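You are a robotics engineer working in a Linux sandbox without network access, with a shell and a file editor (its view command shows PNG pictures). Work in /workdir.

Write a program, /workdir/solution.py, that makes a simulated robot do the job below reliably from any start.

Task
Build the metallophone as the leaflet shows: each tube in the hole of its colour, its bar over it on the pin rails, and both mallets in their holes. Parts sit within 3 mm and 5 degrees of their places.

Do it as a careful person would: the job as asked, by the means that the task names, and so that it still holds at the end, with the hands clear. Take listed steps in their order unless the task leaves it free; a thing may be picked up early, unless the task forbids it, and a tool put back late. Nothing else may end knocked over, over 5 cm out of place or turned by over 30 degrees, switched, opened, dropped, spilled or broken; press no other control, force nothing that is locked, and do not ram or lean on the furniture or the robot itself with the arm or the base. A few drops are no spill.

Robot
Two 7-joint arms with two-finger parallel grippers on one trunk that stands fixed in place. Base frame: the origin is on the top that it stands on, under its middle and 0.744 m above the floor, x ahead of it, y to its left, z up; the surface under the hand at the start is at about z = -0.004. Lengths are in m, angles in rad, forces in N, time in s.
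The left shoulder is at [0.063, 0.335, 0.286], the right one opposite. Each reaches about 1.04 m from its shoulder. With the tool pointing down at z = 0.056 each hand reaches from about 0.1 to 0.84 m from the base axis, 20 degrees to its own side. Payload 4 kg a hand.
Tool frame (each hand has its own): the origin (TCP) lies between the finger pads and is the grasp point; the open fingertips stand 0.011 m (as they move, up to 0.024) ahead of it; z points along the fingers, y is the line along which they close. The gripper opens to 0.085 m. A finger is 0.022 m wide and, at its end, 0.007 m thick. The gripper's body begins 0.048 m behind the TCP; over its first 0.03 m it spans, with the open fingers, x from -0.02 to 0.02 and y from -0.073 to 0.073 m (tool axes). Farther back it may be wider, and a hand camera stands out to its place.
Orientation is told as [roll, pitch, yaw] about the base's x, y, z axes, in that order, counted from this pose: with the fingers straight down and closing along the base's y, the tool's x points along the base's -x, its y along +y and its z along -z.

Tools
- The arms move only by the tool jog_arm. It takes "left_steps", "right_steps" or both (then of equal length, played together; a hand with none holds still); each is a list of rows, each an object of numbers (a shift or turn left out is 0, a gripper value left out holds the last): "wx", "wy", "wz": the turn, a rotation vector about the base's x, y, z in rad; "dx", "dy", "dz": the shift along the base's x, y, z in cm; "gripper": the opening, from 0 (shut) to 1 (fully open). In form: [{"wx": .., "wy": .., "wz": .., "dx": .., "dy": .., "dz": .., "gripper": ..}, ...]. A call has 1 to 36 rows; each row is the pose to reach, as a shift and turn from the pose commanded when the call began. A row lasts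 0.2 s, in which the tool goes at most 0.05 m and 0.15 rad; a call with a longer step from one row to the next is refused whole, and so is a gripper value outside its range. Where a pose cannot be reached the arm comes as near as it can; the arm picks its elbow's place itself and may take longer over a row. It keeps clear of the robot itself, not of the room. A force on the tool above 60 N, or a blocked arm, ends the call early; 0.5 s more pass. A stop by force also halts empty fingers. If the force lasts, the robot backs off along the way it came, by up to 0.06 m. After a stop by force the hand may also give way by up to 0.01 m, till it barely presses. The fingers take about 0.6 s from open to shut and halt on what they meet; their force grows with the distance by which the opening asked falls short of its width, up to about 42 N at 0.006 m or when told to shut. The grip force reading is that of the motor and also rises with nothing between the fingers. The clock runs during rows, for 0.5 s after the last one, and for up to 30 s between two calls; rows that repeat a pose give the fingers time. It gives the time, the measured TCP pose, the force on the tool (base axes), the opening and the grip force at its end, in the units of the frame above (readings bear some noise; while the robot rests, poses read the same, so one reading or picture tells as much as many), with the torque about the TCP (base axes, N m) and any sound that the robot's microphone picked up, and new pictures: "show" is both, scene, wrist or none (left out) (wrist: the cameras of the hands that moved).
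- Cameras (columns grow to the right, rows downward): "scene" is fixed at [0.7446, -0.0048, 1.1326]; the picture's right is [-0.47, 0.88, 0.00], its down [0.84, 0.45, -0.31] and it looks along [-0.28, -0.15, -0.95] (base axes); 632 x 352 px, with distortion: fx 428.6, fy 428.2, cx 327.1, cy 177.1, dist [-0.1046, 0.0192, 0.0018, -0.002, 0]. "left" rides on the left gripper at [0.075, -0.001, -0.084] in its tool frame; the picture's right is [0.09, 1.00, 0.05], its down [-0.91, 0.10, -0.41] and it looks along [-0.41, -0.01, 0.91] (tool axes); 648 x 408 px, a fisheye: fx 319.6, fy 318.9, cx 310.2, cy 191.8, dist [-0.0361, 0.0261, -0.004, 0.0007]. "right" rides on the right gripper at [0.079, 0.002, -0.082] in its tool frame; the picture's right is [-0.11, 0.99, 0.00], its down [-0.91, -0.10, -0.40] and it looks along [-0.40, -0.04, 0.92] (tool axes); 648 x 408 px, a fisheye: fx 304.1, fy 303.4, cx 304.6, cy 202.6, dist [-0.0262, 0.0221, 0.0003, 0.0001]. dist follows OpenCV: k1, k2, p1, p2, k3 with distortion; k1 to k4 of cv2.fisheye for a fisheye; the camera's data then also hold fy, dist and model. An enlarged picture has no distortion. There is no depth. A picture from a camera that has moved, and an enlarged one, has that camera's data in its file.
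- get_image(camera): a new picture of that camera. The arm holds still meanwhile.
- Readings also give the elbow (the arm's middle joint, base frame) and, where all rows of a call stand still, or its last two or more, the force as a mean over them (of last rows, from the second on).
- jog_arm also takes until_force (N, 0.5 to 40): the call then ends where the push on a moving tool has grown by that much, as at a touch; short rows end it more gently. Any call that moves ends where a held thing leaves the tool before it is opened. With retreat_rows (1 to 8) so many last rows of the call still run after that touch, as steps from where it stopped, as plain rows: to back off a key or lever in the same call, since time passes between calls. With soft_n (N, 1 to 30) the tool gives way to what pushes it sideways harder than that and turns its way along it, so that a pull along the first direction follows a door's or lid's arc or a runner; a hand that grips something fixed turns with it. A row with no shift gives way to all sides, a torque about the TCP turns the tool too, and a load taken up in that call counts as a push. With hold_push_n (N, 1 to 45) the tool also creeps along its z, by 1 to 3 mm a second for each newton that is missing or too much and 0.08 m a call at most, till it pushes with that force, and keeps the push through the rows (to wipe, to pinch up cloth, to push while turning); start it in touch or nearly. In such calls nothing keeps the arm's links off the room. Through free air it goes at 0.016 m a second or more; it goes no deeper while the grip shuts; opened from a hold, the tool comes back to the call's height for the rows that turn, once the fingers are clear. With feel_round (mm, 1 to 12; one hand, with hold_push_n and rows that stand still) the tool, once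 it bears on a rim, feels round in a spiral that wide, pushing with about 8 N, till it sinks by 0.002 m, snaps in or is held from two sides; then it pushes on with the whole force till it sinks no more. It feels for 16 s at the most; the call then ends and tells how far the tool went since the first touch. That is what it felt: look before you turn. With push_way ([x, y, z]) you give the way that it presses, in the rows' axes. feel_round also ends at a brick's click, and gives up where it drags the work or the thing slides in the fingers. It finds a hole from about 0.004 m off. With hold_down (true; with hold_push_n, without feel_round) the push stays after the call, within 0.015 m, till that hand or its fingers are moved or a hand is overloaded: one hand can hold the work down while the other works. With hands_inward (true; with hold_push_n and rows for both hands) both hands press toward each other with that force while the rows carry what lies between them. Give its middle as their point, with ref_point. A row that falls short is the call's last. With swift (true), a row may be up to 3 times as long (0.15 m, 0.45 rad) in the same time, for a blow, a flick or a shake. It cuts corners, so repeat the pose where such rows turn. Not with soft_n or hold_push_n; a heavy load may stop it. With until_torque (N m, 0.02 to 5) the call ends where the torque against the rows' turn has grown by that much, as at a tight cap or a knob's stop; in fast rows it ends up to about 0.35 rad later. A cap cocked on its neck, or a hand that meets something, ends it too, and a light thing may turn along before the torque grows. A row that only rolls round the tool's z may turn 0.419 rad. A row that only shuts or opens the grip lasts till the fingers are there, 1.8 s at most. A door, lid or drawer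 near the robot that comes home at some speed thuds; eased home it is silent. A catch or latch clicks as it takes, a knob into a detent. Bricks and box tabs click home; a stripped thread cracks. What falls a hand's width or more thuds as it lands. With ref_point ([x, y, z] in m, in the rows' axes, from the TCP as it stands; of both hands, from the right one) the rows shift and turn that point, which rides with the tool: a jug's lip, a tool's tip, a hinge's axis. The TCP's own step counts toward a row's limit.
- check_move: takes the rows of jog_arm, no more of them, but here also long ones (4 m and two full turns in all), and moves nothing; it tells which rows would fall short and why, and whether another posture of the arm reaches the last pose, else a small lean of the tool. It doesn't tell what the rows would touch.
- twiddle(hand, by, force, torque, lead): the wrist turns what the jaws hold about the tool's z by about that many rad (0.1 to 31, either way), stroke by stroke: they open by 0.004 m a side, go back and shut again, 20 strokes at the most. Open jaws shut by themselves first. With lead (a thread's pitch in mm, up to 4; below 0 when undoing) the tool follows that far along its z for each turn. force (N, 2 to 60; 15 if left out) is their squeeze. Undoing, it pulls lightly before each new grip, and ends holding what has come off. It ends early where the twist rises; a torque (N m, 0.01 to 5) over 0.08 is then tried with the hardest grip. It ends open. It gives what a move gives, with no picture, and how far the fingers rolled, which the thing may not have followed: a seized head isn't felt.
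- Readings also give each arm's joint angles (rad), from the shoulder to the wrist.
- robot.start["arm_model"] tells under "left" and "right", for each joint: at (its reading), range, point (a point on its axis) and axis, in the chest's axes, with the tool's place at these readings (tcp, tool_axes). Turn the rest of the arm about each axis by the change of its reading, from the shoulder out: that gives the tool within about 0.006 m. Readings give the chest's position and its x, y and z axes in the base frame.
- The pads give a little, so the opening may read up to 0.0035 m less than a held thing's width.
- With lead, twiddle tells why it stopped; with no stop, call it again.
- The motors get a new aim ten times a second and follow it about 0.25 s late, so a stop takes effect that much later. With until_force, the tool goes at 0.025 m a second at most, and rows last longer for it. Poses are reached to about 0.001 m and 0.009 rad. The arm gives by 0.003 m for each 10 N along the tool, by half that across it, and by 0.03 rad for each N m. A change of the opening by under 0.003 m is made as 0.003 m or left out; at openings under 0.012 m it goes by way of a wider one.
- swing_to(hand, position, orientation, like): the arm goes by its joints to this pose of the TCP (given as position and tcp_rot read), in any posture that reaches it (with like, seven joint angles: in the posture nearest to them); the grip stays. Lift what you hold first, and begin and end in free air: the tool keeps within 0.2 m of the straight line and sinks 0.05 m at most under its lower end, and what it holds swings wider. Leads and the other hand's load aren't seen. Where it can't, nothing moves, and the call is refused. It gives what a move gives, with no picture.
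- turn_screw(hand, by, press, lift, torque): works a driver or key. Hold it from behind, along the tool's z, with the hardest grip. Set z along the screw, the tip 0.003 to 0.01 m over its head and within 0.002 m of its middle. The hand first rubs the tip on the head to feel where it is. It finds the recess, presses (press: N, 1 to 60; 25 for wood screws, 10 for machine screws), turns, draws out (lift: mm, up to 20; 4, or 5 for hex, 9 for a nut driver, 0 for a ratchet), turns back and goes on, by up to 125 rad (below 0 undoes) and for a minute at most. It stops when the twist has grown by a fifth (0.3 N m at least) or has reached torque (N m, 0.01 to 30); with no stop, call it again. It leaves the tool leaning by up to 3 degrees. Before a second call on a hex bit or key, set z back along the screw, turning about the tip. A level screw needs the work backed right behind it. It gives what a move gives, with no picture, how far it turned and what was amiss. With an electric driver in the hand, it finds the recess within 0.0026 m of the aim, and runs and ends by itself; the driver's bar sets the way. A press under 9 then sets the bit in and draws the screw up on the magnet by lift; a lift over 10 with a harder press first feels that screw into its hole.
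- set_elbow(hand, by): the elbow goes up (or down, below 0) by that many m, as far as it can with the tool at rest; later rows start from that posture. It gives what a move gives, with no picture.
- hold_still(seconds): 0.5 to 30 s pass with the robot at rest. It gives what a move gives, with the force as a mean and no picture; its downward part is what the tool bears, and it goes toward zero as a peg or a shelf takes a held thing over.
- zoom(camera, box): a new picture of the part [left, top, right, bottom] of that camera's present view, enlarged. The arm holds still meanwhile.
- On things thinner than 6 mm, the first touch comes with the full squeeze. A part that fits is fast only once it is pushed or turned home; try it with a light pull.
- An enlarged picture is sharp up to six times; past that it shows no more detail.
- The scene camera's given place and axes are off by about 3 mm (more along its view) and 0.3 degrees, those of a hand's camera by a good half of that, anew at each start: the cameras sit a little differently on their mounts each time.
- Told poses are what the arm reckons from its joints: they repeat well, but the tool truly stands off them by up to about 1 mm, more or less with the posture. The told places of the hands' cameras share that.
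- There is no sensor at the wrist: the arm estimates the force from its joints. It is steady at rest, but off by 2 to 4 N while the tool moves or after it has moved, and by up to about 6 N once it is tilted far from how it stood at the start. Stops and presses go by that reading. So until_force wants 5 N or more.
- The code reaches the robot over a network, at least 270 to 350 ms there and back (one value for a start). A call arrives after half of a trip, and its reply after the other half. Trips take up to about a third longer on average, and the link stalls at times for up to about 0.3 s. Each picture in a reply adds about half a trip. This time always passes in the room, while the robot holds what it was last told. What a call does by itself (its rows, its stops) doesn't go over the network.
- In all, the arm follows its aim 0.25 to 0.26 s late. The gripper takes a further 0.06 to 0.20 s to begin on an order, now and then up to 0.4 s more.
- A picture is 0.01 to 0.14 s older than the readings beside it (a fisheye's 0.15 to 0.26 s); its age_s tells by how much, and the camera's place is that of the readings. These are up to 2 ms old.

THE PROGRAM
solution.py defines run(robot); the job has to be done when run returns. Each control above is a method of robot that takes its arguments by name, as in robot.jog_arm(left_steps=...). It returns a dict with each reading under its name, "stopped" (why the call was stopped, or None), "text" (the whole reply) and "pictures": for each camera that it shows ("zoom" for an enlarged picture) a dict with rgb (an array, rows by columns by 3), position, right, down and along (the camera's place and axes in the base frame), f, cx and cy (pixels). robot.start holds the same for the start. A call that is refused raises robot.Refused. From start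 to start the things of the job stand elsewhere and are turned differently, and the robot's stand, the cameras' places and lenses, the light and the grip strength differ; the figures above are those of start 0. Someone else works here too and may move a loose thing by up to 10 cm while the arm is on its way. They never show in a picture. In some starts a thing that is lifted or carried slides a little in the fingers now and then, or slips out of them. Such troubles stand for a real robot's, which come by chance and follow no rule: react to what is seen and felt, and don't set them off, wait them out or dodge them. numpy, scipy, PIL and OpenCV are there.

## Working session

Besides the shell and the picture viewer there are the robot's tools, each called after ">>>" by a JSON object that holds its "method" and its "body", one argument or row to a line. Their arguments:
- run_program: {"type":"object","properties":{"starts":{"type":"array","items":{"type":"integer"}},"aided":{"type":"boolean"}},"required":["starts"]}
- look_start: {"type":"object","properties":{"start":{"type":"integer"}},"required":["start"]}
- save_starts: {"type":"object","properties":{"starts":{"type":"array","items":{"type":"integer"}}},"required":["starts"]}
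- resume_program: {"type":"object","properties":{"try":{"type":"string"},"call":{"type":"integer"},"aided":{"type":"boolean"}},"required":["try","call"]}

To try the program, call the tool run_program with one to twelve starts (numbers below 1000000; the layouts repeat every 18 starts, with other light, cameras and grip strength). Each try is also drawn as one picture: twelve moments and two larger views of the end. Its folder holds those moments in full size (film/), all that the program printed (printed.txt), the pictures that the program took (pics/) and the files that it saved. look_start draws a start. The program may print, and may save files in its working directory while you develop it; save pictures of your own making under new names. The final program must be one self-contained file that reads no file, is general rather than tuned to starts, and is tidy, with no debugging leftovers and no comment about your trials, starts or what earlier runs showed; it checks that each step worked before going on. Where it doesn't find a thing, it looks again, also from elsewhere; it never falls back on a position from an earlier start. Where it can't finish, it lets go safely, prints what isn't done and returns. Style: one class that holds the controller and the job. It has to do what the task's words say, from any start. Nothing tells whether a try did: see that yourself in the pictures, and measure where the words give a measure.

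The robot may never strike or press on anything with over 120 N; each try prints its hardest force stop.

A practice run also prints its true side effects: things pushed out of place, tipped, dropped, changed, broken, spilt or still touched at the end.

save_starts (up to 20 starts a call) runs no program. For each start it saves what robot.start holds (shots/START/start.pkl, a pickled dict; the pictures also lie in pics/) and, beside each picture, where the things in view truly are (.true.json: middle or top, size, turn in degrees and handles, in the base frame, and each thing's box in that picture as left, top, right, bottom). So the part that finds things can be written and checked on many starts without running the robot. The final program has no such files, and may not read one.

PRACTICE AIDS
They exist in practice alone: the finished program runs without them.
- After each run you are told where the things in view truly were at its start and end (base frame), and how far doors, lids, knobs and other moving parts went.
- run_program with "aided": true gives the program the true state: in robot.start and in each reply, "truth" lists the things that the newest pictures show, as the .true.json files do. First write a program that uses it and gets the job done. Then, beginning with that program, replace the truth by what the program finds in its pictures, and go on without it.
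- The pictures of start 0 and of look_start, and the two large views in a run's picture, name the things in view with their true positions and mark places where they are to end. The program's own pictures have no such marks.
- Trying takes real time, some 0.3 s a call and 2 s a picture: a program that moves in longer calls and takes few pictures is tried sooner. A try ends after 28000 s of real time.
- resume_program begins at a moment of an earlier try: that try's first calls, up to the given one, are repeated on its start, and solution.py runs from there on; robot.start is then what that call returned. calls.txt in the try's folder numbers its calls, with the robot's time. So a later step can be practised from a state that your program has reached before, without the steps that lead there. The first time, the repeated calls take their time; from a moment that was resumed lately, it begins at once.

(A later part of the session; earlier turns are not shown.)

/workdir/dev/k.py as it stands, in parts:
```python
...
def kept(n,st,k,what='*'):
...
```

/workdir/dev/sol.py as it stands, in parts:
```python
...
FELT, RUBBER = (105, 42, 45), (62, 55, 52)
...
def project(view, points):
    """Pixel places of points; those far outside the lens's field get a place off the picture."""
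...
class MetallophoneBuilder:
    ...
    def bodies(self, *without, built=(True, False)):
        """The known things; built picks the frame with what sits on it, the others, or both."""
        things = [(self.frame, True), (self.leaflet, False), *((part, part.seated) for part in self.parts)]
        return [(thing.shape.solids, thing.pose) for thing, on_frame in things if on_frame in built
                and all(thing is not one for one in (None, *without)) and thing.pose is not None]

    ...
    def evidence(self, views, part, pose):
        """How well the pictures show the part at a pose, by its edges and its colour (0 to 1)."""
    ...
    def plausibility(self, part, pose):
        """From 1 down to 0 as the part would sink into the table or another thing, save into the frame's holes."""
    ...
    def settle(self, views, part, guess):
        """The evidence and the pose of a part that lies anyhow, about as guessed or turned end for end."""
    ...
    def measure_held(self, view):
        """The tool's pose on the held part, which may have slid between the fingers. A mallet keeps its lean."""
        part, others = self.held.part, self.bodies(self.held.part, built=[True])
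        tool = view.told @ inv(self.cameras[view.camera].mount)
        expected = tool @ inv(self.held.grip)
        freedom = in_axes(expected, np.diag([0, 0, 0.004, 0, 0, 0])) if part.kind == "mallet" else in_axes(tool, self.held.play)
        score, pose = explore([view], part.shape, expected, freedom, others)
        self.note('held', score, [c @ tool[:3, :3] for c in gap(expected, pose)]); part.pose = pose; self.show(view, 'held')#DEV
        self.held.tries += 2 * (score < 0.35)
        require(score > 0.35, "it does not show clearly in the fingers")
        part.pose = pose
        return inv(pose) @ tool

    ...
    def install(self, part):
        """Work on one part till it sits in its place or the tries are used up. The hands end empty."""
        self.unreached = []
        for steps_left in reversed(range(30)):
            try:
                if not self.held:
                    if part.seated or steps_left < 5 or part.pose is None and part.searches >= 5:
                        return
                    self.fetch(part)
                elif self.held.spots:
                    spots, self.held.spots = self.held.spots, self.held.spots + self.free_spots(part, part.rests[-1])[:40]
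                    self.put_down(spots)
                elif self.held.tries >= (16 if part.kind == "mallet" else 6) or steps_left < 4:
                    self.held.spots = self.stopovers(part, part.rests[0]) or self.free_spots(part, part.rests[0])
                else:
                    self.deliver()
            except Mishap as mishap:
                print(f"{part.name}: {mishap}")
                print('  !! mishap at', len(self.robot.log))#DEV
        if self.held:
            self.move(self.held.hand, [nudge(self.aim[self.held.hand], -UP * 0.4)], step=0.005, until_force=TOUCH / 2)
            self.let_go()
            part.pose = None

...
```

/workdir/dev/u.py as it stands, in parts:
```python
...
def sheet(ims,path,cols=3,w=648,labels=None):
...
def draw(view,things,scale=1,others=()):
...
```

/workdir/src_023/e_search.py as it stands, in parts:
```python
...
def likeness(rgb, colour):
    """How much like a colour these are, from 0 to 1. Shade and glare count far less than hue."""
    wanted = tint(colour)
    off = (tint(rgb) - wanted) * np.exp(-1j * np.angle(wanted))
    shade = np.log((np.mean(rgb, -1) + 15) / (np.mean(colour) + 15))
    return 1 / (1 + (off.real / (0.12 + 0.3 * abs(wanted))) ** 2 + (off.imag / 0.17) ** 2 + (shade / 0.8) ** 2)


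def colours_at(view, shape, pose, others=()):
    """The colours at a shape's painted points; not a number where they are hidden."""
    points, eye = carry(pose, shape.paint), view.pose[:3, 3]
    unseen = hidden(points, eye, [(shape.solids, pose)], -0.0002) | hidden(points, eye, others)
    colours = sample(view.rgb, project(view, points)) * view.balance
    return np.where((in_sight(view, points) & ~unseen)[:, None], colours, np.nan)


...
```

```bash
cd /workdir/dev; for s in 84 86 87 89; do echo == $s; grep -E 'DROP|^(first|second) |found (first|second)|CRASH|Error|^real|stopped|mishap at|no route|check' ../runs/024_start$s/printed.txt | sed -e 's/array//g; s/  */ /g; s/!! mishap at/@/' | cut -c1-100 | awk '/^ @/{printf "%s", $0; next}{printf "\n%s", $0}' | head -48; echo; done
```

```text
== 84

first rail right 105.6 67 (0, 0.015, -1.0)
 !! DROP first rail 9 25 [ 0.5678 -0.0312 0.1477]
first rail: it slipped out of the fingers @ 76
 found first rail 0.61 (([ 0.5685, -0.0326, 0.0008]), ([ 0.0019, -0.0301, 0.9995]))
first rail right 276.4 138 (0, 0.015, -1.0)
second rail right 306.1 156 (0, 0.015, -0.94)
 !! DROP second rail 7 13 [ 0.5474 -0.072 0.151 ]
second rail: it slipped out of the fingers @ 165
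 found second rail 0.47 (([ 0.5369, -0.087 , -0.0003]), ([ 0.0038, -0.0298, 0.9995]))
second rail right 455.2 228 (0, 0.015, -0.9)
second rail: the arm could not get there @ 236
first mallet left 546.6 261 (0, 0.024, -1.0)
 !! DROP first mallet 10 30 [ 0.3178 -0.21 0.3639]
first mallet: it slipped out of the fingers @ 272
 found first mallet 0.42 (([ 0.109 , -0.3545, 0.0093]), ([0.197 , 0.9796, 0.0391]))
first mallet: what was taken for it is something else @ 336
 found first mallet 0.31 (([ 0.107 , -0.2856, 0.0099]), ([0.0032, 0.9989, 0.0473]))
first mallet: what was taken for it is something else @ 398
 found first mallet 0.37 (([0.0283, 0.0295, 0.0106]), ([-0.0053, 0.9993, 0.0361]))
first mallet: what was taken for it is something else @ 460
 found first mallet 0.32 (([0.0415, 0.0277, 0.0311]), ([0.0292, 0.9986, 0.0439]))
first mallet: what was taken for it is something else @ 523
 found first mallet 0.37 (([0.0248, 0.0302, 0.0039]), ([-0.0102, 0.9992, 0.0396]))
first mallet: what was taken for it is something else @ 586
second mallet right 1220.0 586 (0, 0.024, -1.0)
 !! DROP second mallet 7 30 [ 0.3496 -0.267 0.334 ]
second mallet: it slipped out of the fingers @ 597
 found first mallet 0.37 (([0.0303, 0.023 , 0.0073]), ([0.0073, 0.9996, 0.0259]))
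 found second mallet 0.5 (([ 0.3578, -0.1825, 0.0054]), ([-0.1748, 0.9837, 0.0423]))
second mallet None 1367.1 659 None
second mallet: neither hand can take it @ 659
 found second mallet 0.44 (([ 0.3588, -0.1833, 0.0024]), ([-0.1774, 0.9831, 0.0458]))
second mallet None 1516.5 720 None
second mallet: neither hand can take it @ 720
 found second mallet 0.35 (([-0.1719, -0.0051, 0.0057]), ([-0.0237, 0.9986, 0.0475]))
second mallet: what was taken for it is something else @ 784
 found second mallet 0.56 (([ 0.3582, -0.1828, 0.0048]), ([0.3415, 0.9392, 0.0352]))
second mallet None 1801.2 845 None
second mallet: neither hand can take it @ 845
 found second mallet 0.35 (([-0.172 , -0.0051, 0.0054]), ([-0.0285, 0.9979, 0.0576]))
second mallet: what was taken for it is something else @ 907
first mallet: what was taken for it is something else @ 919
real 4172 cpu 2001 calls 921
== 86

first rail right 108.6 68 (0, 0.016, -1.0)
 !! DROP first rail 6 26 [0.5296 0.0049 0.1436]
first rail: it slipped out of the fingers @ 77
 found first rail 0.65 (([0.5294, 0.004 , 0.0015]), ([-0.0008, 0.0452, 0.999 ]))
first rail right 273.3 138 (0, 0.016, -1.0)
second rail right 339.6 178 (0, 0.016, -1.0)
 !! DROP second rail 11 31 [0.5422 0.0233 0.1825]
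second rail: it slipped out of the fingers @ 187
 found second rail 0.68 (([0.5425, 0.0232, 0.0007]), ([-0.0002, 0.0247, 0.9997]))
second rail right 473.2 248 (0, 0.016, -1.0)
second mallet left 541.5 285 (0, 0.024, -1.0)
 !! DROP second mallet 7 18 [ 0.266 -0.1666 0.3148]
second mallet: it slipped out of the fingers @ 298
 found second mallet 0.6 (([ 0.0842, -0.2426, 0.0032]), ([-0.044 , 0.9986, 0.0278]))
second mallet left 703.1 365 (14, 0.007, -1.0)
second mallet: what was taken for it is something else @ 388
 found second mallet 0.46 (([ 0.6112, -0.0782, 0.0041]), ([0.365 , 0.9291, 0.0594]))
second mallet right 920.9 453 (0, 0.024, -0.83)
first mallet left 1021.9 513 (0, 0.024, -1.0)
 !! DROP first mallet 10 19 [ 0.2985 -0.1619 0.3144]
first mallet: it slipped out of the fingers @ 522
 found first mallet 0.57 (([ 0.1865, -0.0164, 0.005 ]), ([-0.0469, 0.9982, 0.0362]))
first mallet: what was taken for it is something else @ 587
 found first mallet 0.47 (([ 0.1865, -0.0164, 0.0049]), ([-0.0819, 0.996 , 0.037 ]))
first mallet: what was taken for it is something else @ 655
 found first mallet 0.34 (([0.0408, 0.0046, 0.012 ]), ([0.0728, 0.997 , 0.0272]))
first mallet: what was taken for it is something else @ 717
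 found first mallet 0.32 (([0.0376, 0.008 , 0.0071]), ([-0.0957, 0.9946, 0.041 ]))
first mallet: what was taken for it is something else @ 780
 found first mallet 0.33 (([0.0251, 0.0298, 0.0087]), ([-0.2875, 0.9557, -0.0634]))
first mallet: what was taken for it is something else @ 841
real 2757 cpu 983 calls 871
== 87

second rail right 113.8 69 (0, 0.016, -1.0)
 !! DROP second rail 7 26 [0.5613 0.0531 0.1599]
second rail: it slipped out of the fingers @ 78
 found second rail 0.64 (([0.5618, 0.0533, 0.0056]), ([0.0017, 0.0309, 0.9995]))
second rail right 290.1 141 (0, 0.016, -1.0)
first rail right 338.4 168 (0, 0.016, -0.96)
 !! DROP first rail 6 17 [0.4848 0.0286 0.1484]
first rail: it slipped out of the fingers @ 177
 found first rail 0.56 (([0.4661, 0.0072, 0.0067]), ([-0.002 , 1. , -0.0028]))
first rail None 481.8 239 None
first rail: neither hand can take it @ 239
 found first rail 0.55 (([0.4669, 0.008 , 0.0081]), ([-0.002 , 0.9921, -0.1256]))
first rail None 643.5 303 None
first rail: neither hand can take it @ 303
 found first rail 0.53 (([0.4654, 0.0066, 0.0062]), ([-0.0033, 0.9982, 0.0597]))
first rail None 804.8 369 None
first rail: neither hand can take it @ 369
 found first rail 0.52 (([0.4657, 0.007 , 0.0059]), ([-0.0014, 0.9986, 0.0527]))
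first rail None 968.9 434 None
first rail: neither hand can take it @ 434
 found first rail 0.55 (([0.4659, 0.0072, 0.006 ]), ([-0.0039, 1. , -0.0042]))
first rail None 1131.7 500 None
first rail: neither hand can take it @ 500
first mallet right 1216.2 530 (0, 0.025, -1.0)
 !! DROP first mallet 11 27 [ 0.3751 -0.1475 0.3556]
first mallet: it slipped out of the fingers @ 539
 found first rail 0.51 (([0.4653, 0.0067, 0.0056]), ([-0.0021, 0.9981, 0.0624]))
 found first mallet 0.3 None
first mallet: it is nowhere to be seen @ 591
 found first mallet 0.62 (([ 0.1459, -0.0467, 0.0121]), ([0.0971, 0.9938, 0.0536]))
first mallet: what was taken for it is something else @ 654
 found first mallet 0.39 (([-0.1571, -0.0023, 0.0322]), ([0.0168, 0.9992, 0.0361]))
first mallet: what was taken for it is something else @ 721
 found first mallet 0.3 None
first mallet: it is nowhere to be seen @ 778
 found first mallet 0.38 (([-0.1579, -0.0023, 0.0311]), ([0.0167, 0.9993, 0.0348]))
first mallet: what was taken for it is something else @ 842
second mallet right 1875.9 842 (0, 0.025, -1.0)
 !! DROP second mallet 7 31 [ 0.3953 -0.2355 0.3564]
second mallet: it slipped out of the fingers @ 855
 found first mallet 0.3 None
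 found second mallet 0.46 (([ 0.1768, -0.1088, 0.0109]), ([0.0635, 0.9979, 0.0136]))
second mallet left 2030.3 917 (0, 0.007, -0.8)
second mallet: it does not sit in its place @ 976
second mallet right 2151.5 985 (0, 0.025, -1.0)
real 5183 cpu 2779 calls 1085
== 89

second rail right 108.0 67 (0, 0.015, -1.0)
 !! DROP second rail 10 22 [ 0.61 -0.0501 0.146 ]
second rail: it slipped out of the fingers @ 76
 found second rail 0.54 (([ 0.6303, -0.0413, 0.0001]), ([-0.0021, 0.9948, 0.1017]))
second rail left 275.8 138 (66, 0.004, -1.0)
second rail right 369.7 164 (0, 0.015, -1.0)
first rail right 428.4 195 (0, 0.015, -0.94)
 !! DROP first rail 9 14 [ 0.5433 -0.0489 0.1482]
first rail: it slipped out of the fingers @ 204
 found first rail 0.57 (([ 0.5475, -0.0382, 0.0009]), ([0.0002, 0.9939, 0.1101]))
first rail right 576.9 266 (84, 0.004, -1.0)
first rail: the arm could not get there @ 274
first rail: the arm could not get there @ 276
first rail left 670.3 290 (66, 0.004, -1.0)
first rail: it is no longer where it was seen @ 296
 found first rail 0.44 (([ 0.6111, -0.0326, 0.0002]), ([0.0005, 0.9933, 0.1154]))
first rail left 840.3 361 (84, 0.004, -1.0)
first rail right 940.4 388 (0, 0.015, -0.98)
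second mallet left 1019.8 438 (0, 0.023, -1.0)
 !! DROP second mallet 11 31 [ 0.3929 -0.1771 0.3576]
second mallet: it slipped out of the fingers @ 449
 found second mallet 0.51 (([ 0.4699, -0.2354, 0.0059]), ([0.0545, 0.9983, 0.0215]))
second mallet None 1168.0 512 None
second mallet: neither hand can take it @ 512
 found second mallet 0.3 None
second mallet: it is nowhere to be seen @ 565
 found second mallet 0.53 (([ 0.4703, -0.2356, 0.0065]), ([0.1708, 0.9851, 0.0219]))
second mallet None 1414.8 626 None
second mallet: neither hand can take it @ 626
 found second mallet 0.5 (([ 0.4701, -0.2355, 0.0055]), ([0.2006, 0.9795, 0.02 ]))
second mallet None 1558.7 687 None
second mallet: neither hand can take it @ 687
 found second mallet 0.52 (([ 0.4698, -0.2356, 0.0064]), ([0.0708, 0.9973, 0.0218]))
second mallet: what was taken for it is something else @ 749
first mallet left 1704.3 749 (0, 0.023, -1.0)
 !! DROP first mallet 11 28 [ 0.3511 -0.1551 0.3281]
first mallet: it slipped out of the fingers @ 761
 found first mallet 0.55 (([ 0.1264, -0.1334, 0.0041]), ([-0.0372, 0.999 , 0.024 ]))
 found second mallet 0.3 None
first mallet left 1856.1 825 (11, 0.023, -1.0)
first mallet: what was taken for it is something else @ 850
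 found first mallet 0.5 (([ 0.4695, -0.235 , 0.0056]), ([0.0271, 0.9995, 0.0152]))
 found second mallet 0.3 None
first mallet: what was taken for it is something else @ 915
 found first mallet 0.41 (([ 0.4695, -0.2349, 0.0061]), ([0.0855, 0.996 , 0.0241]))
 found second mallet 0.3 None
first mallet: what was taken for it is something else @ 977
```

```bash
cd /workdir/runs; for d in 01[0-8]_* 023_*; do n=$(grep -cE '^[a-z]+ (tube|bar|rail|mallet) (left|right)' $d/printed.txt); s=$(grep -E ': it slipped|: it has turned|no longer where' $d/printed.txt | sed 's/: it / /; s/ out of the fingers//; s/ in the fingers//; s/ where it was seen//' | tr '\n' ';'); echo "$d picks=$n $s"; done | cut -c1-230; for d in 019_* 02[0124]_*; do echo "$d drops $(grep -c DROP $d/printed.txt) slips $(grep -c 'slipped' $d/printed.txt)"; done | tr '\n' ';'
```

```text
010_start0 picks=26 second rail has turned;first mallet is no longer;
010_start1 picks=25 second mallet is no longer;second mallet is no longer;second mallet is no longer;second mallet is no longer;second mallet is no longer;
010_start5 picks=23 second rail has turned;first mallet has turned;first mallet is no longer;
010_start9 picks=27 orange tube is no longer;purple tube is no longer;second rail has turned;first mallet is no longer;
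011_start0 picks=1 
011_start2 picks=1 
011_start5 picks=1 
012_start0 picks=1 
012_start17 picks=1 
012_start5 picks=1 
013_start0 picks=1 
013_start17 picks=1 
014_start0 picks=1 
014_start17 picks=1 
015_start5 picks=1 
015_start9 picks=1 
016_start2 picks=26 second rail has turned;teal bar slipped;
016_start3 picks=20 first rail has turned;
016_start4 picks=21 teal tube is no longer;first rail has turned;
016_start6 picks=20 first rail has turned;
016_start7 picks=20 second rail has turned;
016_start8 picks=20 
017_start28 picks=22 second rail has turned;orange bar slipped;teal bar slipped;
017_start29 picks=35 second rail has turned;blue bar: the frame is no longer;purple bar: the frame is no longer;purple bar: the frame is no longer;purple bar: the frame is no longer;purple bar: the frame is no longer;purple bar: t
017_start30 picks=20 second rail has turned;second mallet has turned;second mallet has turned;second mallet has turned;second mallet has turned;second mallet has turned;second mallet has turned;second mallet has turned;second mall
017_start31 picks=20 second rail has turned;
017_start32 picks=20 
017_start33 picks=20 second rail has turned;
017_start34 picks=20 second rail has turned;
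017_start35 picks=20 second rail has turned;blue bar: the frame is no longer;blue bar: the frame is no longer;blue bar: the frame is no longer;blue bar: the frame is no longer;
018_start47 picks=18 pink tube slipped;pink tube is no longer;pink tube slipped;
018_start48 picks=20 second rail has turned;
023_start72 picks=20 
023_start73 picks=20 
023_start77 picks=20 second rail has turned;
023_start81 picks=20 
019_start54 drops 4 slips 4;019_start55 drops 4 slips 4;020_start59 drops 4 slips 5;020_start63 drops 4 slips 5;021_start60 drops 5 slips 6;021_start64 drops 5 slips 5;022_start61 drops 4 slips 4;022_start66 drops 4 slips 4;024_start84 drops 4 slips 4;024_start86 drops 4 slips 4;024_start87 drops 4 slips 4;024_start89 drops 4 slips 4;
```

```bash
cd /workdir/dev; cat > t60.py <<'E'
from k import *
ims=[];labs=[]
for a in eval(sys.argv[1]):
    b,V=kept(*a,'examine');p=b.P[b.label[8:]]
    sc,pose=b.settle(V,p,p.pose);ev=b.evidence(V,p,pose)
    print(a,b.call,round(sc,2),round(ev,2),[float(x) for x in b.dbg],round(b.plausibility(p,pose),2),pose[:3,3].round(3),pose[:3,2].round(2))
    for v in V[:3]: ims.append(draw(v,[(p.shape,pose)],others=b.bodies(p)));labs.append(f'{a[1]} {b.call}')
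sheet(ims,'../v/s.png',6,230,labs)
E
python3 t60.py "[(24,84,330),(24,86,380),(24,86,580),(24,87,650),(24,89,845),(24,84,650)]"; cat ../src/d_vision.py | sed -n '60,185p'
```

```text
(24, 84, 330) 336 0.1 0.1 [0.04, 0.67] 1.0 [ 0.112 -0.357  0.006] [0.92 0.38 0.  ]
(24, 86, 380) 388 0.34 0.34 [0.53, 0.14] 1.0 [ 0.611 -0.079  0.005] [-0.13 -0.99  0.06]
(24, 86, 580) 587 0.38 0.38 [0.43, 0.29] 1.0 [ 0.186 -0.015  0.005] [-0.64  0.76  0.06]
(24, 87, 650) 654 0.24 0.54 [0.46, 0.72] 0.45 [ 0.145 -0.047  0.007] [ 0.65 -0.76  0.03]
(24, 89, 845) 850 0.0 0.52 [0.61, 0.39] 0.0 [0.488 0.103 0.006] [-0.6  -0.79  0.13]
(24, 84, 650) 659 0.62 0.62 [0.62, 0.62] 1.0 [ 0.359 -0.183  0.005] [ 0.79 -0.61  0.04]
    blur = 2 ** (round(2 * np.log2(max(blur, 0.7))) / 2)
    if blur not in view.fields:
        view.fields[blur] = edge_field(view.rgb, blur).astype(np.float32)
    return view.fields[blur]


def doubled(ways):
    """What edge_field holds on edges that run along these unit vectors."""
    return np.stack([ways[..., 1] ** 2 - ways[..., 0] ** 2, -2 * ways[..., 0] * ways[..., 1]], -1)


def outline(view, shape, pose, others, spacing):
    """Points of a shape's edges that the view should show, and their directions, in its own frame."""
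    eye = view.pose[:3, 3]
    loops = [silhouette(one, carry(inv(pose), eye)) for one in shape.drawn] + shape.marks
    points, ways = map(np.vstack, zip(*(along_loop(loop, spacing) for loop in loops)))
    keep = np.flatnonzero(in_sight(view, carry(pose, points)))
    keep = keep[~hidden(carry(pose, points[keep]), eye, [(shape.solids, pose)], -0.00005)]
    keep = keep[~hidden(carry(pose, points[keep]), eye, others, 0.0007)]
    return points[keep], ways[keep]


def edge_support(view, points, ways, poses, slack):
    """How well an edge shows at each of a shape's points (-1 to 1), give or take the slack, for some like poses."""
    field = field_of(view, slack * view.focal[0] / norm(poses[0, :3, 3] - view.pose[:3, 3]))
    here, ahead = (project(view, at @ poses[:, :3, :3].transpose(0, 2, 1) + poses[:, None, :3, 3])
                   for at in (points, points + 1e-4 * ways))
    return (sample(field, here) * doubled(unit(ahead - here))).sum(-1)


def agreement(views, shape, poses, others=(), slack=0.0, spacing=0.002):
    """For each of some like poses, how well the shape's edges show (0 to 1)."""
    total, count = np.zeros(len(poses)), 0
    for view in views:
        points, ways = outline(view, shape, poses[len(poses) // 2], others, spacing)
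        if len(points) >= 8:
            total += np.concatenate([edge_support(view, points, ways, some, slack).sum(1)
                                     for some in np.array_split(poses, len(poses) // 500 + 1)])
            count += len(points)
    return total / max(count, 16)


def completeness(views, shape, pose, axis, others):
    """Like agreement, but low unless the edges along, aslant and across one of the shape's axes all show."""
    totals, counts = np.zeros(3), np.zeros(3)
    for view in views:
        points, ways = outline(view, shape, pose, others, 0.002)
        if len(points) >= 8:
            groups, trust = np.digitize(abs(ways[:, axis]), [0.2, 0.95]), sharpness(view, pose)
            totals += trust * np.bincount(groups, edge_support(view, points, ways, pose[None], 0.0004)[0], 3)
            counts += trust * np.bincount(groups, minlength=3)
    overall = totals.sum() / max(counts.sum(), 16)
    return np.cbrt(((totals + 3 * overall) / (counts + 3)).clip(0).prod())


def sharpness(view, pose):
    """From 1 where a picture shows fine detail down to 0 where it is too coarse to count."""
    return 1 / (1 + (norm(pose[:3, 3] - view.pose[:3, 3]) / view.focal[0] / 0.0015) ** 4)


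def nearest_edges(view, points, ways, reach):
    """Search across each expected edge. Gives the pixel found, the normal, metres a pixel and a weight."""
    pixels = project(view, points)
    runs = unit(project(view, points + 1e-4 * ways) - pixels)
    normals = runs[:, ::-1] * [1, -1]
    size = norm(points - view.pose[:3, 3], axis=1) / view.focal[0]
    span = np.maximum(reach / size, 1.5)
    steps = spread(span.max() + 3, 0.5)
    lines = pixels[:, None] + steps[:, None] * normals[:, None]
    profile = sum(sample(view.rgb, lines + side * runs[:, None]) for side in (-1.2, 0, 1.2)) / 3
    slope = 7 * norm(gaussian_filter1d(profile, 1.8, axis=1, order=1, mode="nearest"), axis=2)
    slope *= sample(view.mask, lines, cv2.INTER_NEAREST)
    before, here, after = slope[:, :-2], slope[:, 1:-1], slope[:, 2:]
    offset = abs(steps[1:-1]) / span[:, None]
    merit = here / np.hypot(here, 4 * EDGE_CONTRAST) * (1 - 0.5 * offset ** 2)
    merit *= (here >= before) & (here > after) & (before * after > 0) & (offset <= 1)
    best = np.arange(len(points)), merit.argmax(1)
    fine = 0.25 * (after - before)[best] / ((2 * here - before - after)[best] + 1e-6)
    found = pixels + (steps[1:-1][best[1]] + fine.clip(-0.5, 0.5))[:, None] * normals
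    weight = here[best] ** 2 / (here[best] ** 2 + EDGE_CONTRAST ** 2) * (merit[best] > 0)
    return found, normals, size, weight


def fit(views, shape, pose, freedom, others=(), reach=0.002, spacing=0.001):
    """Pull a shape onto the edges in the pictures.

    Each row of freedom is a shift and a turn by which the pose may well be wrong.
    """
    def posed(amounts):
        change = amounts @ freedom
        return nudge(pose, change[:3], change[3:])

    def misses(amounts):
        trial = posed(amounts)
        return np.concatenate([((project(view, carry(trial, points)) - found) * normals).sum(1)
                               for view, points, found, normals, _, _ in matches])

    amounts = np.zeros(len(freedom))
    for share in (1, 0.7, 0.45, 0.3, 0.2):
        matches, now = [], posed(amounts)
        for view in views:
            points, ways = outline(view, shape, now, others, spacing)
            if len(points) >= 8:
                edges = nearest_edges(view, carry(now, points), ways @ now[:3, :3].T, reach * share)
                matches.append((view, points, *edges))
        if not matches:
            break
        sizes, weights = (np.concatenate([match[at] for match in matches]) for at in (4, 5))
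        usual = np.maximum(0.35 * reach * share / sizes, 0.5)
        for _ in range(4):
            miss = misses(amounts)
            slopes = np.stack([misses(amounts + 0.01 * step) - miss for step in np.eye(len(amounts))], 1) / 0.01
            pull = slopes.T * weights / (usual ** 2 + miss ** 2) * min(1, 25 / len(miss))
            amounts -= np.linalg.solve(pull @ slopes + np.eye(len(amounts)), pull @ miss + amounts)
    return posed(amounts)


def mask_out(view, spheres):
    rays = unit(spheres[:, :3] - view.pose[:3, 3])
    first = unit(np.cross(rays, view.pose[:3, 0]))
    discs = circle(1, corners=12)[:, :2] @ np.stack([first, np.cross(rays, first)], 1)
    for rim in project(view, spheres[:, None, :3] + discs * spheres[:, None, 3:]):
        if rim.min() > -999:
            cv2.fillConvexPoly(view.mask, rim.round().astype(np.int32), 0)
```

View /workdir/v/s.png

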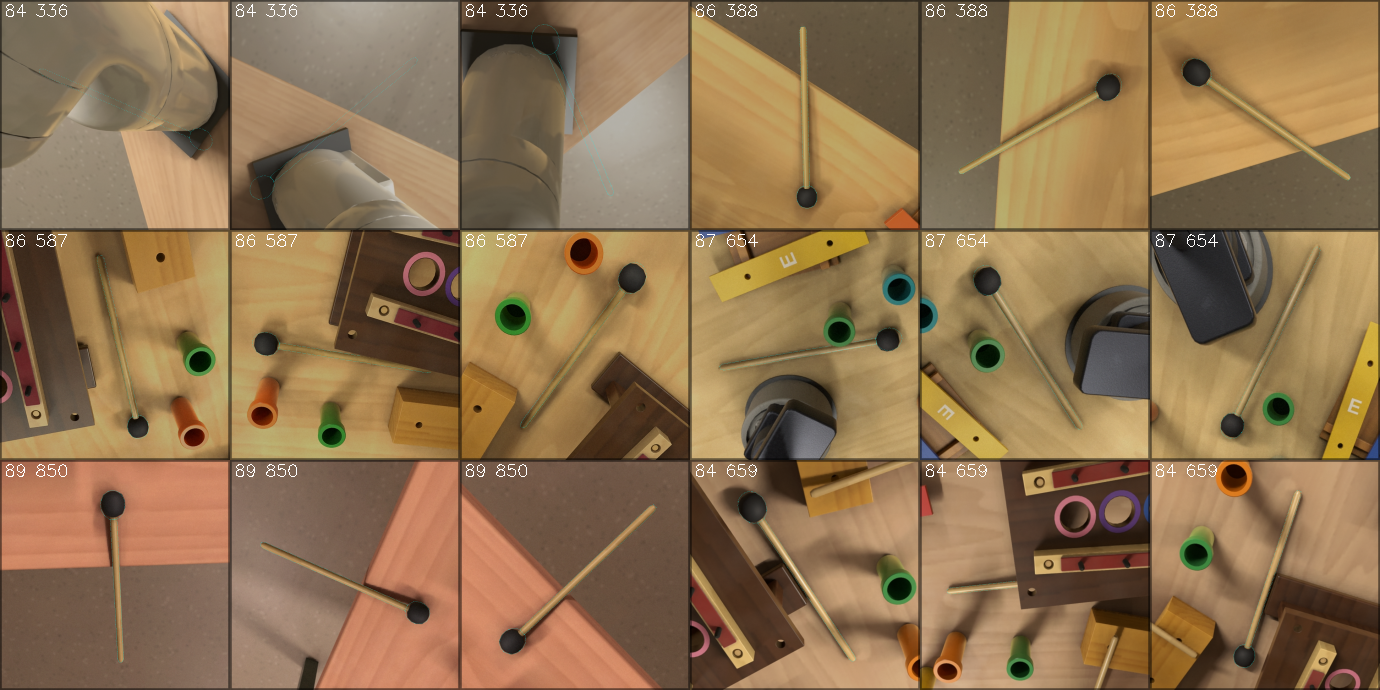

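```bash
cd /workdir; sed -n '1,125p' src/e_search.py
```

```text
def plan_view(view, cells, others):
    """The picture laid onto a level grid of points, and how much it can be trusted at each."""
    eye, pixels = view.pose[:3, 3], project(view, cells)
    drop = eye[2] - cells[0, 0, 2]
    coarseness = ((cells - eye) ** 2).sum(-1) / (view.focal[0] * drop)
    seen = sample(view.mask, pixels, cv2.INTER_NEAREST)
    steps = np.array([cells[0, 1] - cells[0, 0], cells[1, 0] - cells[0, 0]])
    for solids, pose in others:
        for one in solids:
            rays = carry(pose, one.points) - eye
            if rays[:, 2].max() > -drop - 0.002:
                shadow = (eye - rays * drop / rays[:, 2:].clip(-drop, -0.02) - cells[0, 0]) @ steps.T / CELL ** 2
                cv2.fillConvexPoly(seen, cv2.convexHull(shadow.astype(np.int32)), 0)
    smooth = cv2.GaussianBlur(view.rgb, (0, 0), max(0.4 * CELL * view.focal[0] / drop, 0.3))
    trust = cv2.erode(seen, np.ones((3, 3))) / (1 + (coarseness / 0.0025) ** 4)
    return sample(smooth, pixels), trust.astype(np.float32)


def footprint(shape, rest):
    """Edge points, their directions and painted points of a resting shape, seen from above."""
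    eye = carry(inv(rest), 10 * UP)
    loops = [silhouette(one, eye) for one in shape.drawn] + shape.marks
    points, ways = map(np.vstack, zip(*(along_loop(loop, CELL) for loop in loops)))
    shown, painted = (~hidden(at, eye, [(shape.solids, np.eye(4))], -0.00005) for at in (points, shape.paint))
    return carry(rest, points[shown]), ways[shown] @ rest[:3, :3].T, carry(rest, shape.paint[painted])


def search(views, shape, area, heights, colour=None, rest=np.eye(4), yaws=(0,), others=(), count=3):
    """Slide a resting shape over an area, which is a pose and two half lengths.

    Gives the best (score, pose) pairs; the shape's origin lies at one of the heights.
    """
    ground, half_x, half_y = area
    xs, ys = spread(half_x, CELL), spread(half_y, CELL)
    cells = carry(ground, lattice(xs, ys, [0])).reshape(len(xs), len(ys), 3).transpose(1, 0, 2).copy()
    points, ways, paint = footprint(shape, rest)
    radius = int(norm(points[:, :2], axis=1).max() / CELL) + 2
    found = []
    for height in heights:
        cells[..., 2] = height + max(shape.level * rest[2, 2], *shape.tips[:, 2] * rest[2, 2], 0)
        evidence, weight = np.zeros(cells.shape, np.float32), 0.15
        for view in views:
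            rgb, trust = plan_view(view, cells, others)
            evidence[..., :2] += edge_field(rgb, 0.7) * trust[..., None]
            if colour is not None:
                evidence[..., 2] += likeness(rgb * view.balance, colour) * trust
            weight += trust
        evidence = np.pad(evidence / weight[..., None], ((radius, radius), (radius, radius), (0, 0)))
        best, best_yaw = np.full(cells.shape[:2], -9, np.float32), np.zeros(cells.shape[:2])
        for yaw in yaws:
            turn = place(turn=(0, 0, yaw))[:2, :3].T
            stamp = np.zeros((2 * radius + 1, 2 * radius + 1, 3), np.float32)
            column, row = (points @ turn / CELL + radius).round().astype(int).T
            np.add.at(stamp[..., :2], (row, column), doubled(unit(ways @ turn)) / len(points))
            column, row = (paint @ turn / CELL + radius).round().astype(int).T
            np.add.at(stamp[..., 2], (row, column), 1 / max(len(paint), 1))
            score = cv2.matchTemplate(evidence, stamp, cv2.TM_CCORR)
            best_yaw[score > best] = yaw
            best = np.maximum(best, score)
        for _ in range(count):
            _, score, _, (column, row) = cv2.minMaxLoc(best)
            pose = ground @ place(turn=(0, 0, best_yaw[row, column])) @ rest
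            pose[:3, 3] = (*cells[row, column, :2], height)
            found.append((score, pose))
            body = points @ place(turn=(0, 0, best_yaw[row, column]))[:2, :3].T / CELL + (column, row)
            body = (body[:, None] + lattice([-2, 3], [-2, 3])).reshape(-1, 2)
            cv2.fillConvexPoly(best, cv2.convexHull(body.astype(np.int32)), -9)
    return sorted(found, key=lambda pair: -pair[0])[:count]


def tint(rgb):
    """Hue and saturation as a complex number."""
    red, green, blue = np.moveaxis(np.asarray(rgb, np.float32), -1, 0)
    return (red - (green + blue) / 2 + 0.866j * (green - blue)) / ((red + green + blue) / 3 + 15)


def likeness(rgb, colour):
    """How much like a colour these are, from 0 to 1. Shade and glare count far less than hue."""
    wanted = tint(colour)
    off = (tint(rgb) - wanted) * np.exp(-1j * np.angle(wanted))
    shade = np.log((np.mean(rgb, -1) + 15) / (np.mean(colour) + 15))
    return 1 / (1 + (off.real / (0.12 + 0.3 * abs(wanted))) ** 2 + (off.imag / 0.17) ** 2 + (shade / 0.8) ** 2)


def colours_at(view, shape, pose, others=()):
    """The colours at a shape's painted points; not a number where they are hidden."""
    points, eye = carry(pose, shape.paint), view.pose[:3, 3]
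    unseen = hidden(points, eye, [(shape.solids, pose)], -0.0002) | hidden(points, eye, others)
    colours = sample(view.rgb, project(view, points)) * view.balance
    return np.where((in_sight(view, points) & ~unseen)[:, None], colours, np.nan)


def letter_match(view, part, pose):
    """How well a bar's middle looks like its letter, standing upright (-1 to 1)."""
    canvas = cv2.putText(np.zeros((120, 120), np.uint8), part.letter, (20, 100), cv2.FONT_HERSHEY_SIMPLEX, 3, 255, 13)
    left, top, width, height = cv2.boundingRect(canvas)
    letter = cv2.resize(canvas[top:top + height, left:left + width], (25, 29), interpolation=cv2.INTER_AREA)
    grid = lattice(-spread(0.25, 0.018), -spread(0.216, 0.018), [0]) * part.shape.holds[0].width + UP * part.shape.level
    points = carry(pose, grid)
    if not in_sight(view, points).all():
        return 0.0
    whiteness = sample(view.rgb, project(view, points)).min(1)
    return unit(whiteness - whiteness.mean()) @ unit(letter.ravel() - letter.mean())


def letter_upright(views, part, pose):
    """A bar's pose or that pose turned round, whichever shows its letter upright."""
    ways = (pose, pose @ place(turn=UP * np.pi))
    return max(ways, key=lambda way: sum(letter_match(view, part, way) for view in views if part.letter))


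def shaft_end_scores(view, shape, poses, axis):
    """For poses of a held mallet, 0.001 rad apart about an axis, how well the hand's picture shows its end.

    There an edge runs across the shaft, whose sides show before that place but not beyond.
    """
    pose, span = poses[len(poses) // 2], 35
    rim = np.array([np.cross(pose[:3, 2], axis), axis]) @ pose[:3, :3]
    arc = np.linspace(-np.pi / 2, np.pi / 2, 13)
    points, ways = (np.c_[np.cos(at), np.sin(at)] @ rim for at in (arc, arc + np.pi / 2))
    edges = edge_support(view, shape.end + points * shape.radius, ways, np.array(poses), 0.00016)
    across, sides = edges[:, 3:-3].mean(1), np.convolve(edges[:, [0, -1]].mean(1), np.ones(span) / span)
    return across + (sides - 0.7 * np.roll(sides, -span - 15).clip(0))[:len(poses)]
```

```bash
cd /workdir/dev; sed -n '125,172p' ../src/e_search.py; cat > t61.py <<'E'
from k import *
for a in [(24,86,380),(24,86,580),(24,87,650),(24,89,845),(24,84,650),(24,89,505),(22,61,570),(22,61,870)]:
    b,V=kept(*a,'examine');p=b.P[b.label[8:]]
    sc,pose=b.settle(V,p,p.pose)
    C=[np.nanmedian(colours_at(v,p.shape,pose),0) for v in V]
    print(a,[c.round().astype(int).tolist() for c in C],[round(float(likeness(c,RUBBER)),2) for c in C],V[0].balance.round(2),round(V[0].gain,2),'z',round((pose[2,3]-b.table)*1000,1),round(pose[2,2],3))
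for a in [(24,84,320),(24,86,340),(24,87,580),(24,89,490),(22,66,130)]:
    b,V=kept(*a,'around')
    for p in b.parts[-2:]:
        if p.pose is not None:
            C=np.array([np.nanmedian(c,0) for v in V if np.isfinite(c:=colours_at(v,p.shape,p.pose,b.bodies(p))).any()])
            print(a,'standing',np.median(C,0).round(),np.percentile(likeness(C,RUBBER),[10,50,90]).round(2));break
b,V=kept(24,84,320,'around');at=b.P['second mallet'].pose[:3,3]*[1,1,0];ims=[]
for v in V[:13]:
    px=project(v,at[None])[0].astype(int)
    if 40<px[0]<600 and 30<px[1]<370: ims.append(cv2.getRectSubPix(draw(v,[]),(200,200),tuple(map(float,px))))
sheet(ims[:10],'../v/s.png',5,260)
E
python3 t61.py 2>&1 | grep -v -i warn
```

```text
def heightened(view):
    """The view with its contrast raised, so that faint edges count in full."""
    return Record(**{**vars(view), "rgb": view.rgb * 3, "fields": {}})


def best_of(views, shape, pose, changes, others=(), slack=0.0, spacing=0.004):
    """The score and pose of that change (a shift and a turn) which suits the pictures best."""
    poses = [nudge(pose, change[:3], change[3:]) for change in changes]
    scores = agreement(views, shape, poses, others, slack, spacing)
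    return scores.max(), poses[scores.argmax()]


def explore(views, shape, expected, freedom, others=(), enough=0.8):
    """Like fit, but it starts from many poses, so that it doesn't settle on the wrong edges. Gives score and pose."""
    def merit(pose):
        unlikeliness = norm(np.concatenate(gap(expected, pose)) @ np.linalg.pinv(freedom))
        return agreement(views, shape, [pose], others, 0.0002, 0.005)[0] - 0.012 * unlikeliness

    best = fit(views, shape, expected, freedom, others, 0.002, 0.003)
    for share, slack in ((1, 0.3 * abs(freedom[:, :3]).max()), (0.5, 0.0008), (0.4, 0.0006)):
        if merit(best) < enough:
            poses = [nudge(best, change[:3], change[3:]) for change in share * SCATTER @ freedom]
            likeliest = np.argsort(-agreement(views, shape, poses, others, slack, 0.008))[:2 + 6 // len(views)]
            best = max(best, *(fit(views, shape, poses[at], freedom, others, 0.0015, 0.003) for at in likeliest), key=merit)
    best = fit(views, shape, best, freedom, others, 0.001)
    return merit(best), best


def lean_in(views, shape, pose, slide):
    """The pose of a held mallet by the tool, from views whose poses are told by the tool too. It may have slid so far."""
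    along = pose[:3, 2]
    across = unit(np.cross(along, carry(pose, shape.tips[0]) - views[0].pose[:3, 3]))
    sway, nod = np.r_[0, 0, 0, np.cross(across, along)], np.r_[0, 0, 0, across]
    for changes in (np.outer(spread(slide, 0.0005), np.r_[along, 0, 0, 0]), np.outer(spread(0.1, 0.001), sway)):
        _, pose = best_of(views, shape, pose, changes, slack=0.0005, spacing=0.005)
    views, angles = [heightened(view) for view in views], spread(0.25, 0.001)
    poses = [nudge(pose, turn=across * angle) for angle in angles]
    scores = np.mean([shaft_end_scores(view, shape, poses, across) for view in views], 0) - abs(angles)
    print('   lean', views[0].camera, scores.argmax() - 250, scores.max().round(2), scores[abs(angles - angles[scores.argmax()]) > 0.03].max().round(2), [int((shaft_end_scores(v, shape, poses, across) - abs(angles)).argmax() - 250) for v in views])#DEV
    return fit(views, shape.stub, poses[scores.argmax()], 0.01 * np.array([sway, nod]), (), 0.0008, 0.0005)


def slides(reach, step, yaw=0.0, yaw_step=1.0, rise=0.0):
    """Changes of a thing that stays level."""
    return lattice(spread(reach, step), spread(reach, step), spread(rise, 2 * step), [0], [0], spread(yaw, yaw_step))


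(24, 86, 380) [[78, 53, 44], [104, 71, 48], [86, 56, 35]] [0.23, 0.12, 0.1] [1.4  1.28 1.37] 0.58 z 11.6 0.059
(24, 86, 580) [[60, 50, 36], [119, 90, 60], [87, 69, 57]] [0.38, 0.15, 0.41] [1.41 1.36 1.53] 0.57 z 12.4 0.061
(24, 87, 650) [[73, 66, 63], [87, 71, 62], [92, 75, 68]] [0.95, 0.62, 0.63] [1.65 1.6  1.88] 0.62 z 8.2 0.032
(24, 89, 845) [[102, 65, 58], [74, 64, 61], [122, 77, 62]] [0.18, 0.95, 0.12] [1.63 1.56 1.65] 0.7 z 11.5 0.125
(24, 84, 650) [[55, 43, 35], [69, 49, 41], [49, 41, 38]] [0.46, 0.28, 0.85] [1.26 1.32 1.53] 0.74 z 11.9 0.043
(24, 89, 505) [[69, 46, 43], [63, 43, 39], [59, 48, 49]] [0.29, 0.32, 0.89] [1.21 1.19 1.36] 0.88 z 10.8 0.044
(22, 61, 570) [[63, 42, 32], [65, 47, 35], [31, 27, 27]] [0.18, 0.24, 0.68] [0.92 0.93 1.01] 0.93 z 12.8 0.043
(22, 61, 870) [[110, 91, 70], [72, 59, 57], [52, 48, 51]] [0.35, 0.84, 0.65] [1.24 1.27 1.37] 0.68 z 12.9 0.047
(24, 84, 320) standing [65. 58. 53.] [0.53 0.87 0.94]
(24, 86, 340) standing [59. 52. 48.] [0.69 0.91 0.95]
(24, 87, 580) standing [65. 55. 52.] [0.65 0.81 0.91]
(24, 89, 490) standing [80. 69. 63.] [0.16 0.86 0.97]
(22, 66, 130) standing [76. 62. 54.] [0.36 0.87 0.97]
```

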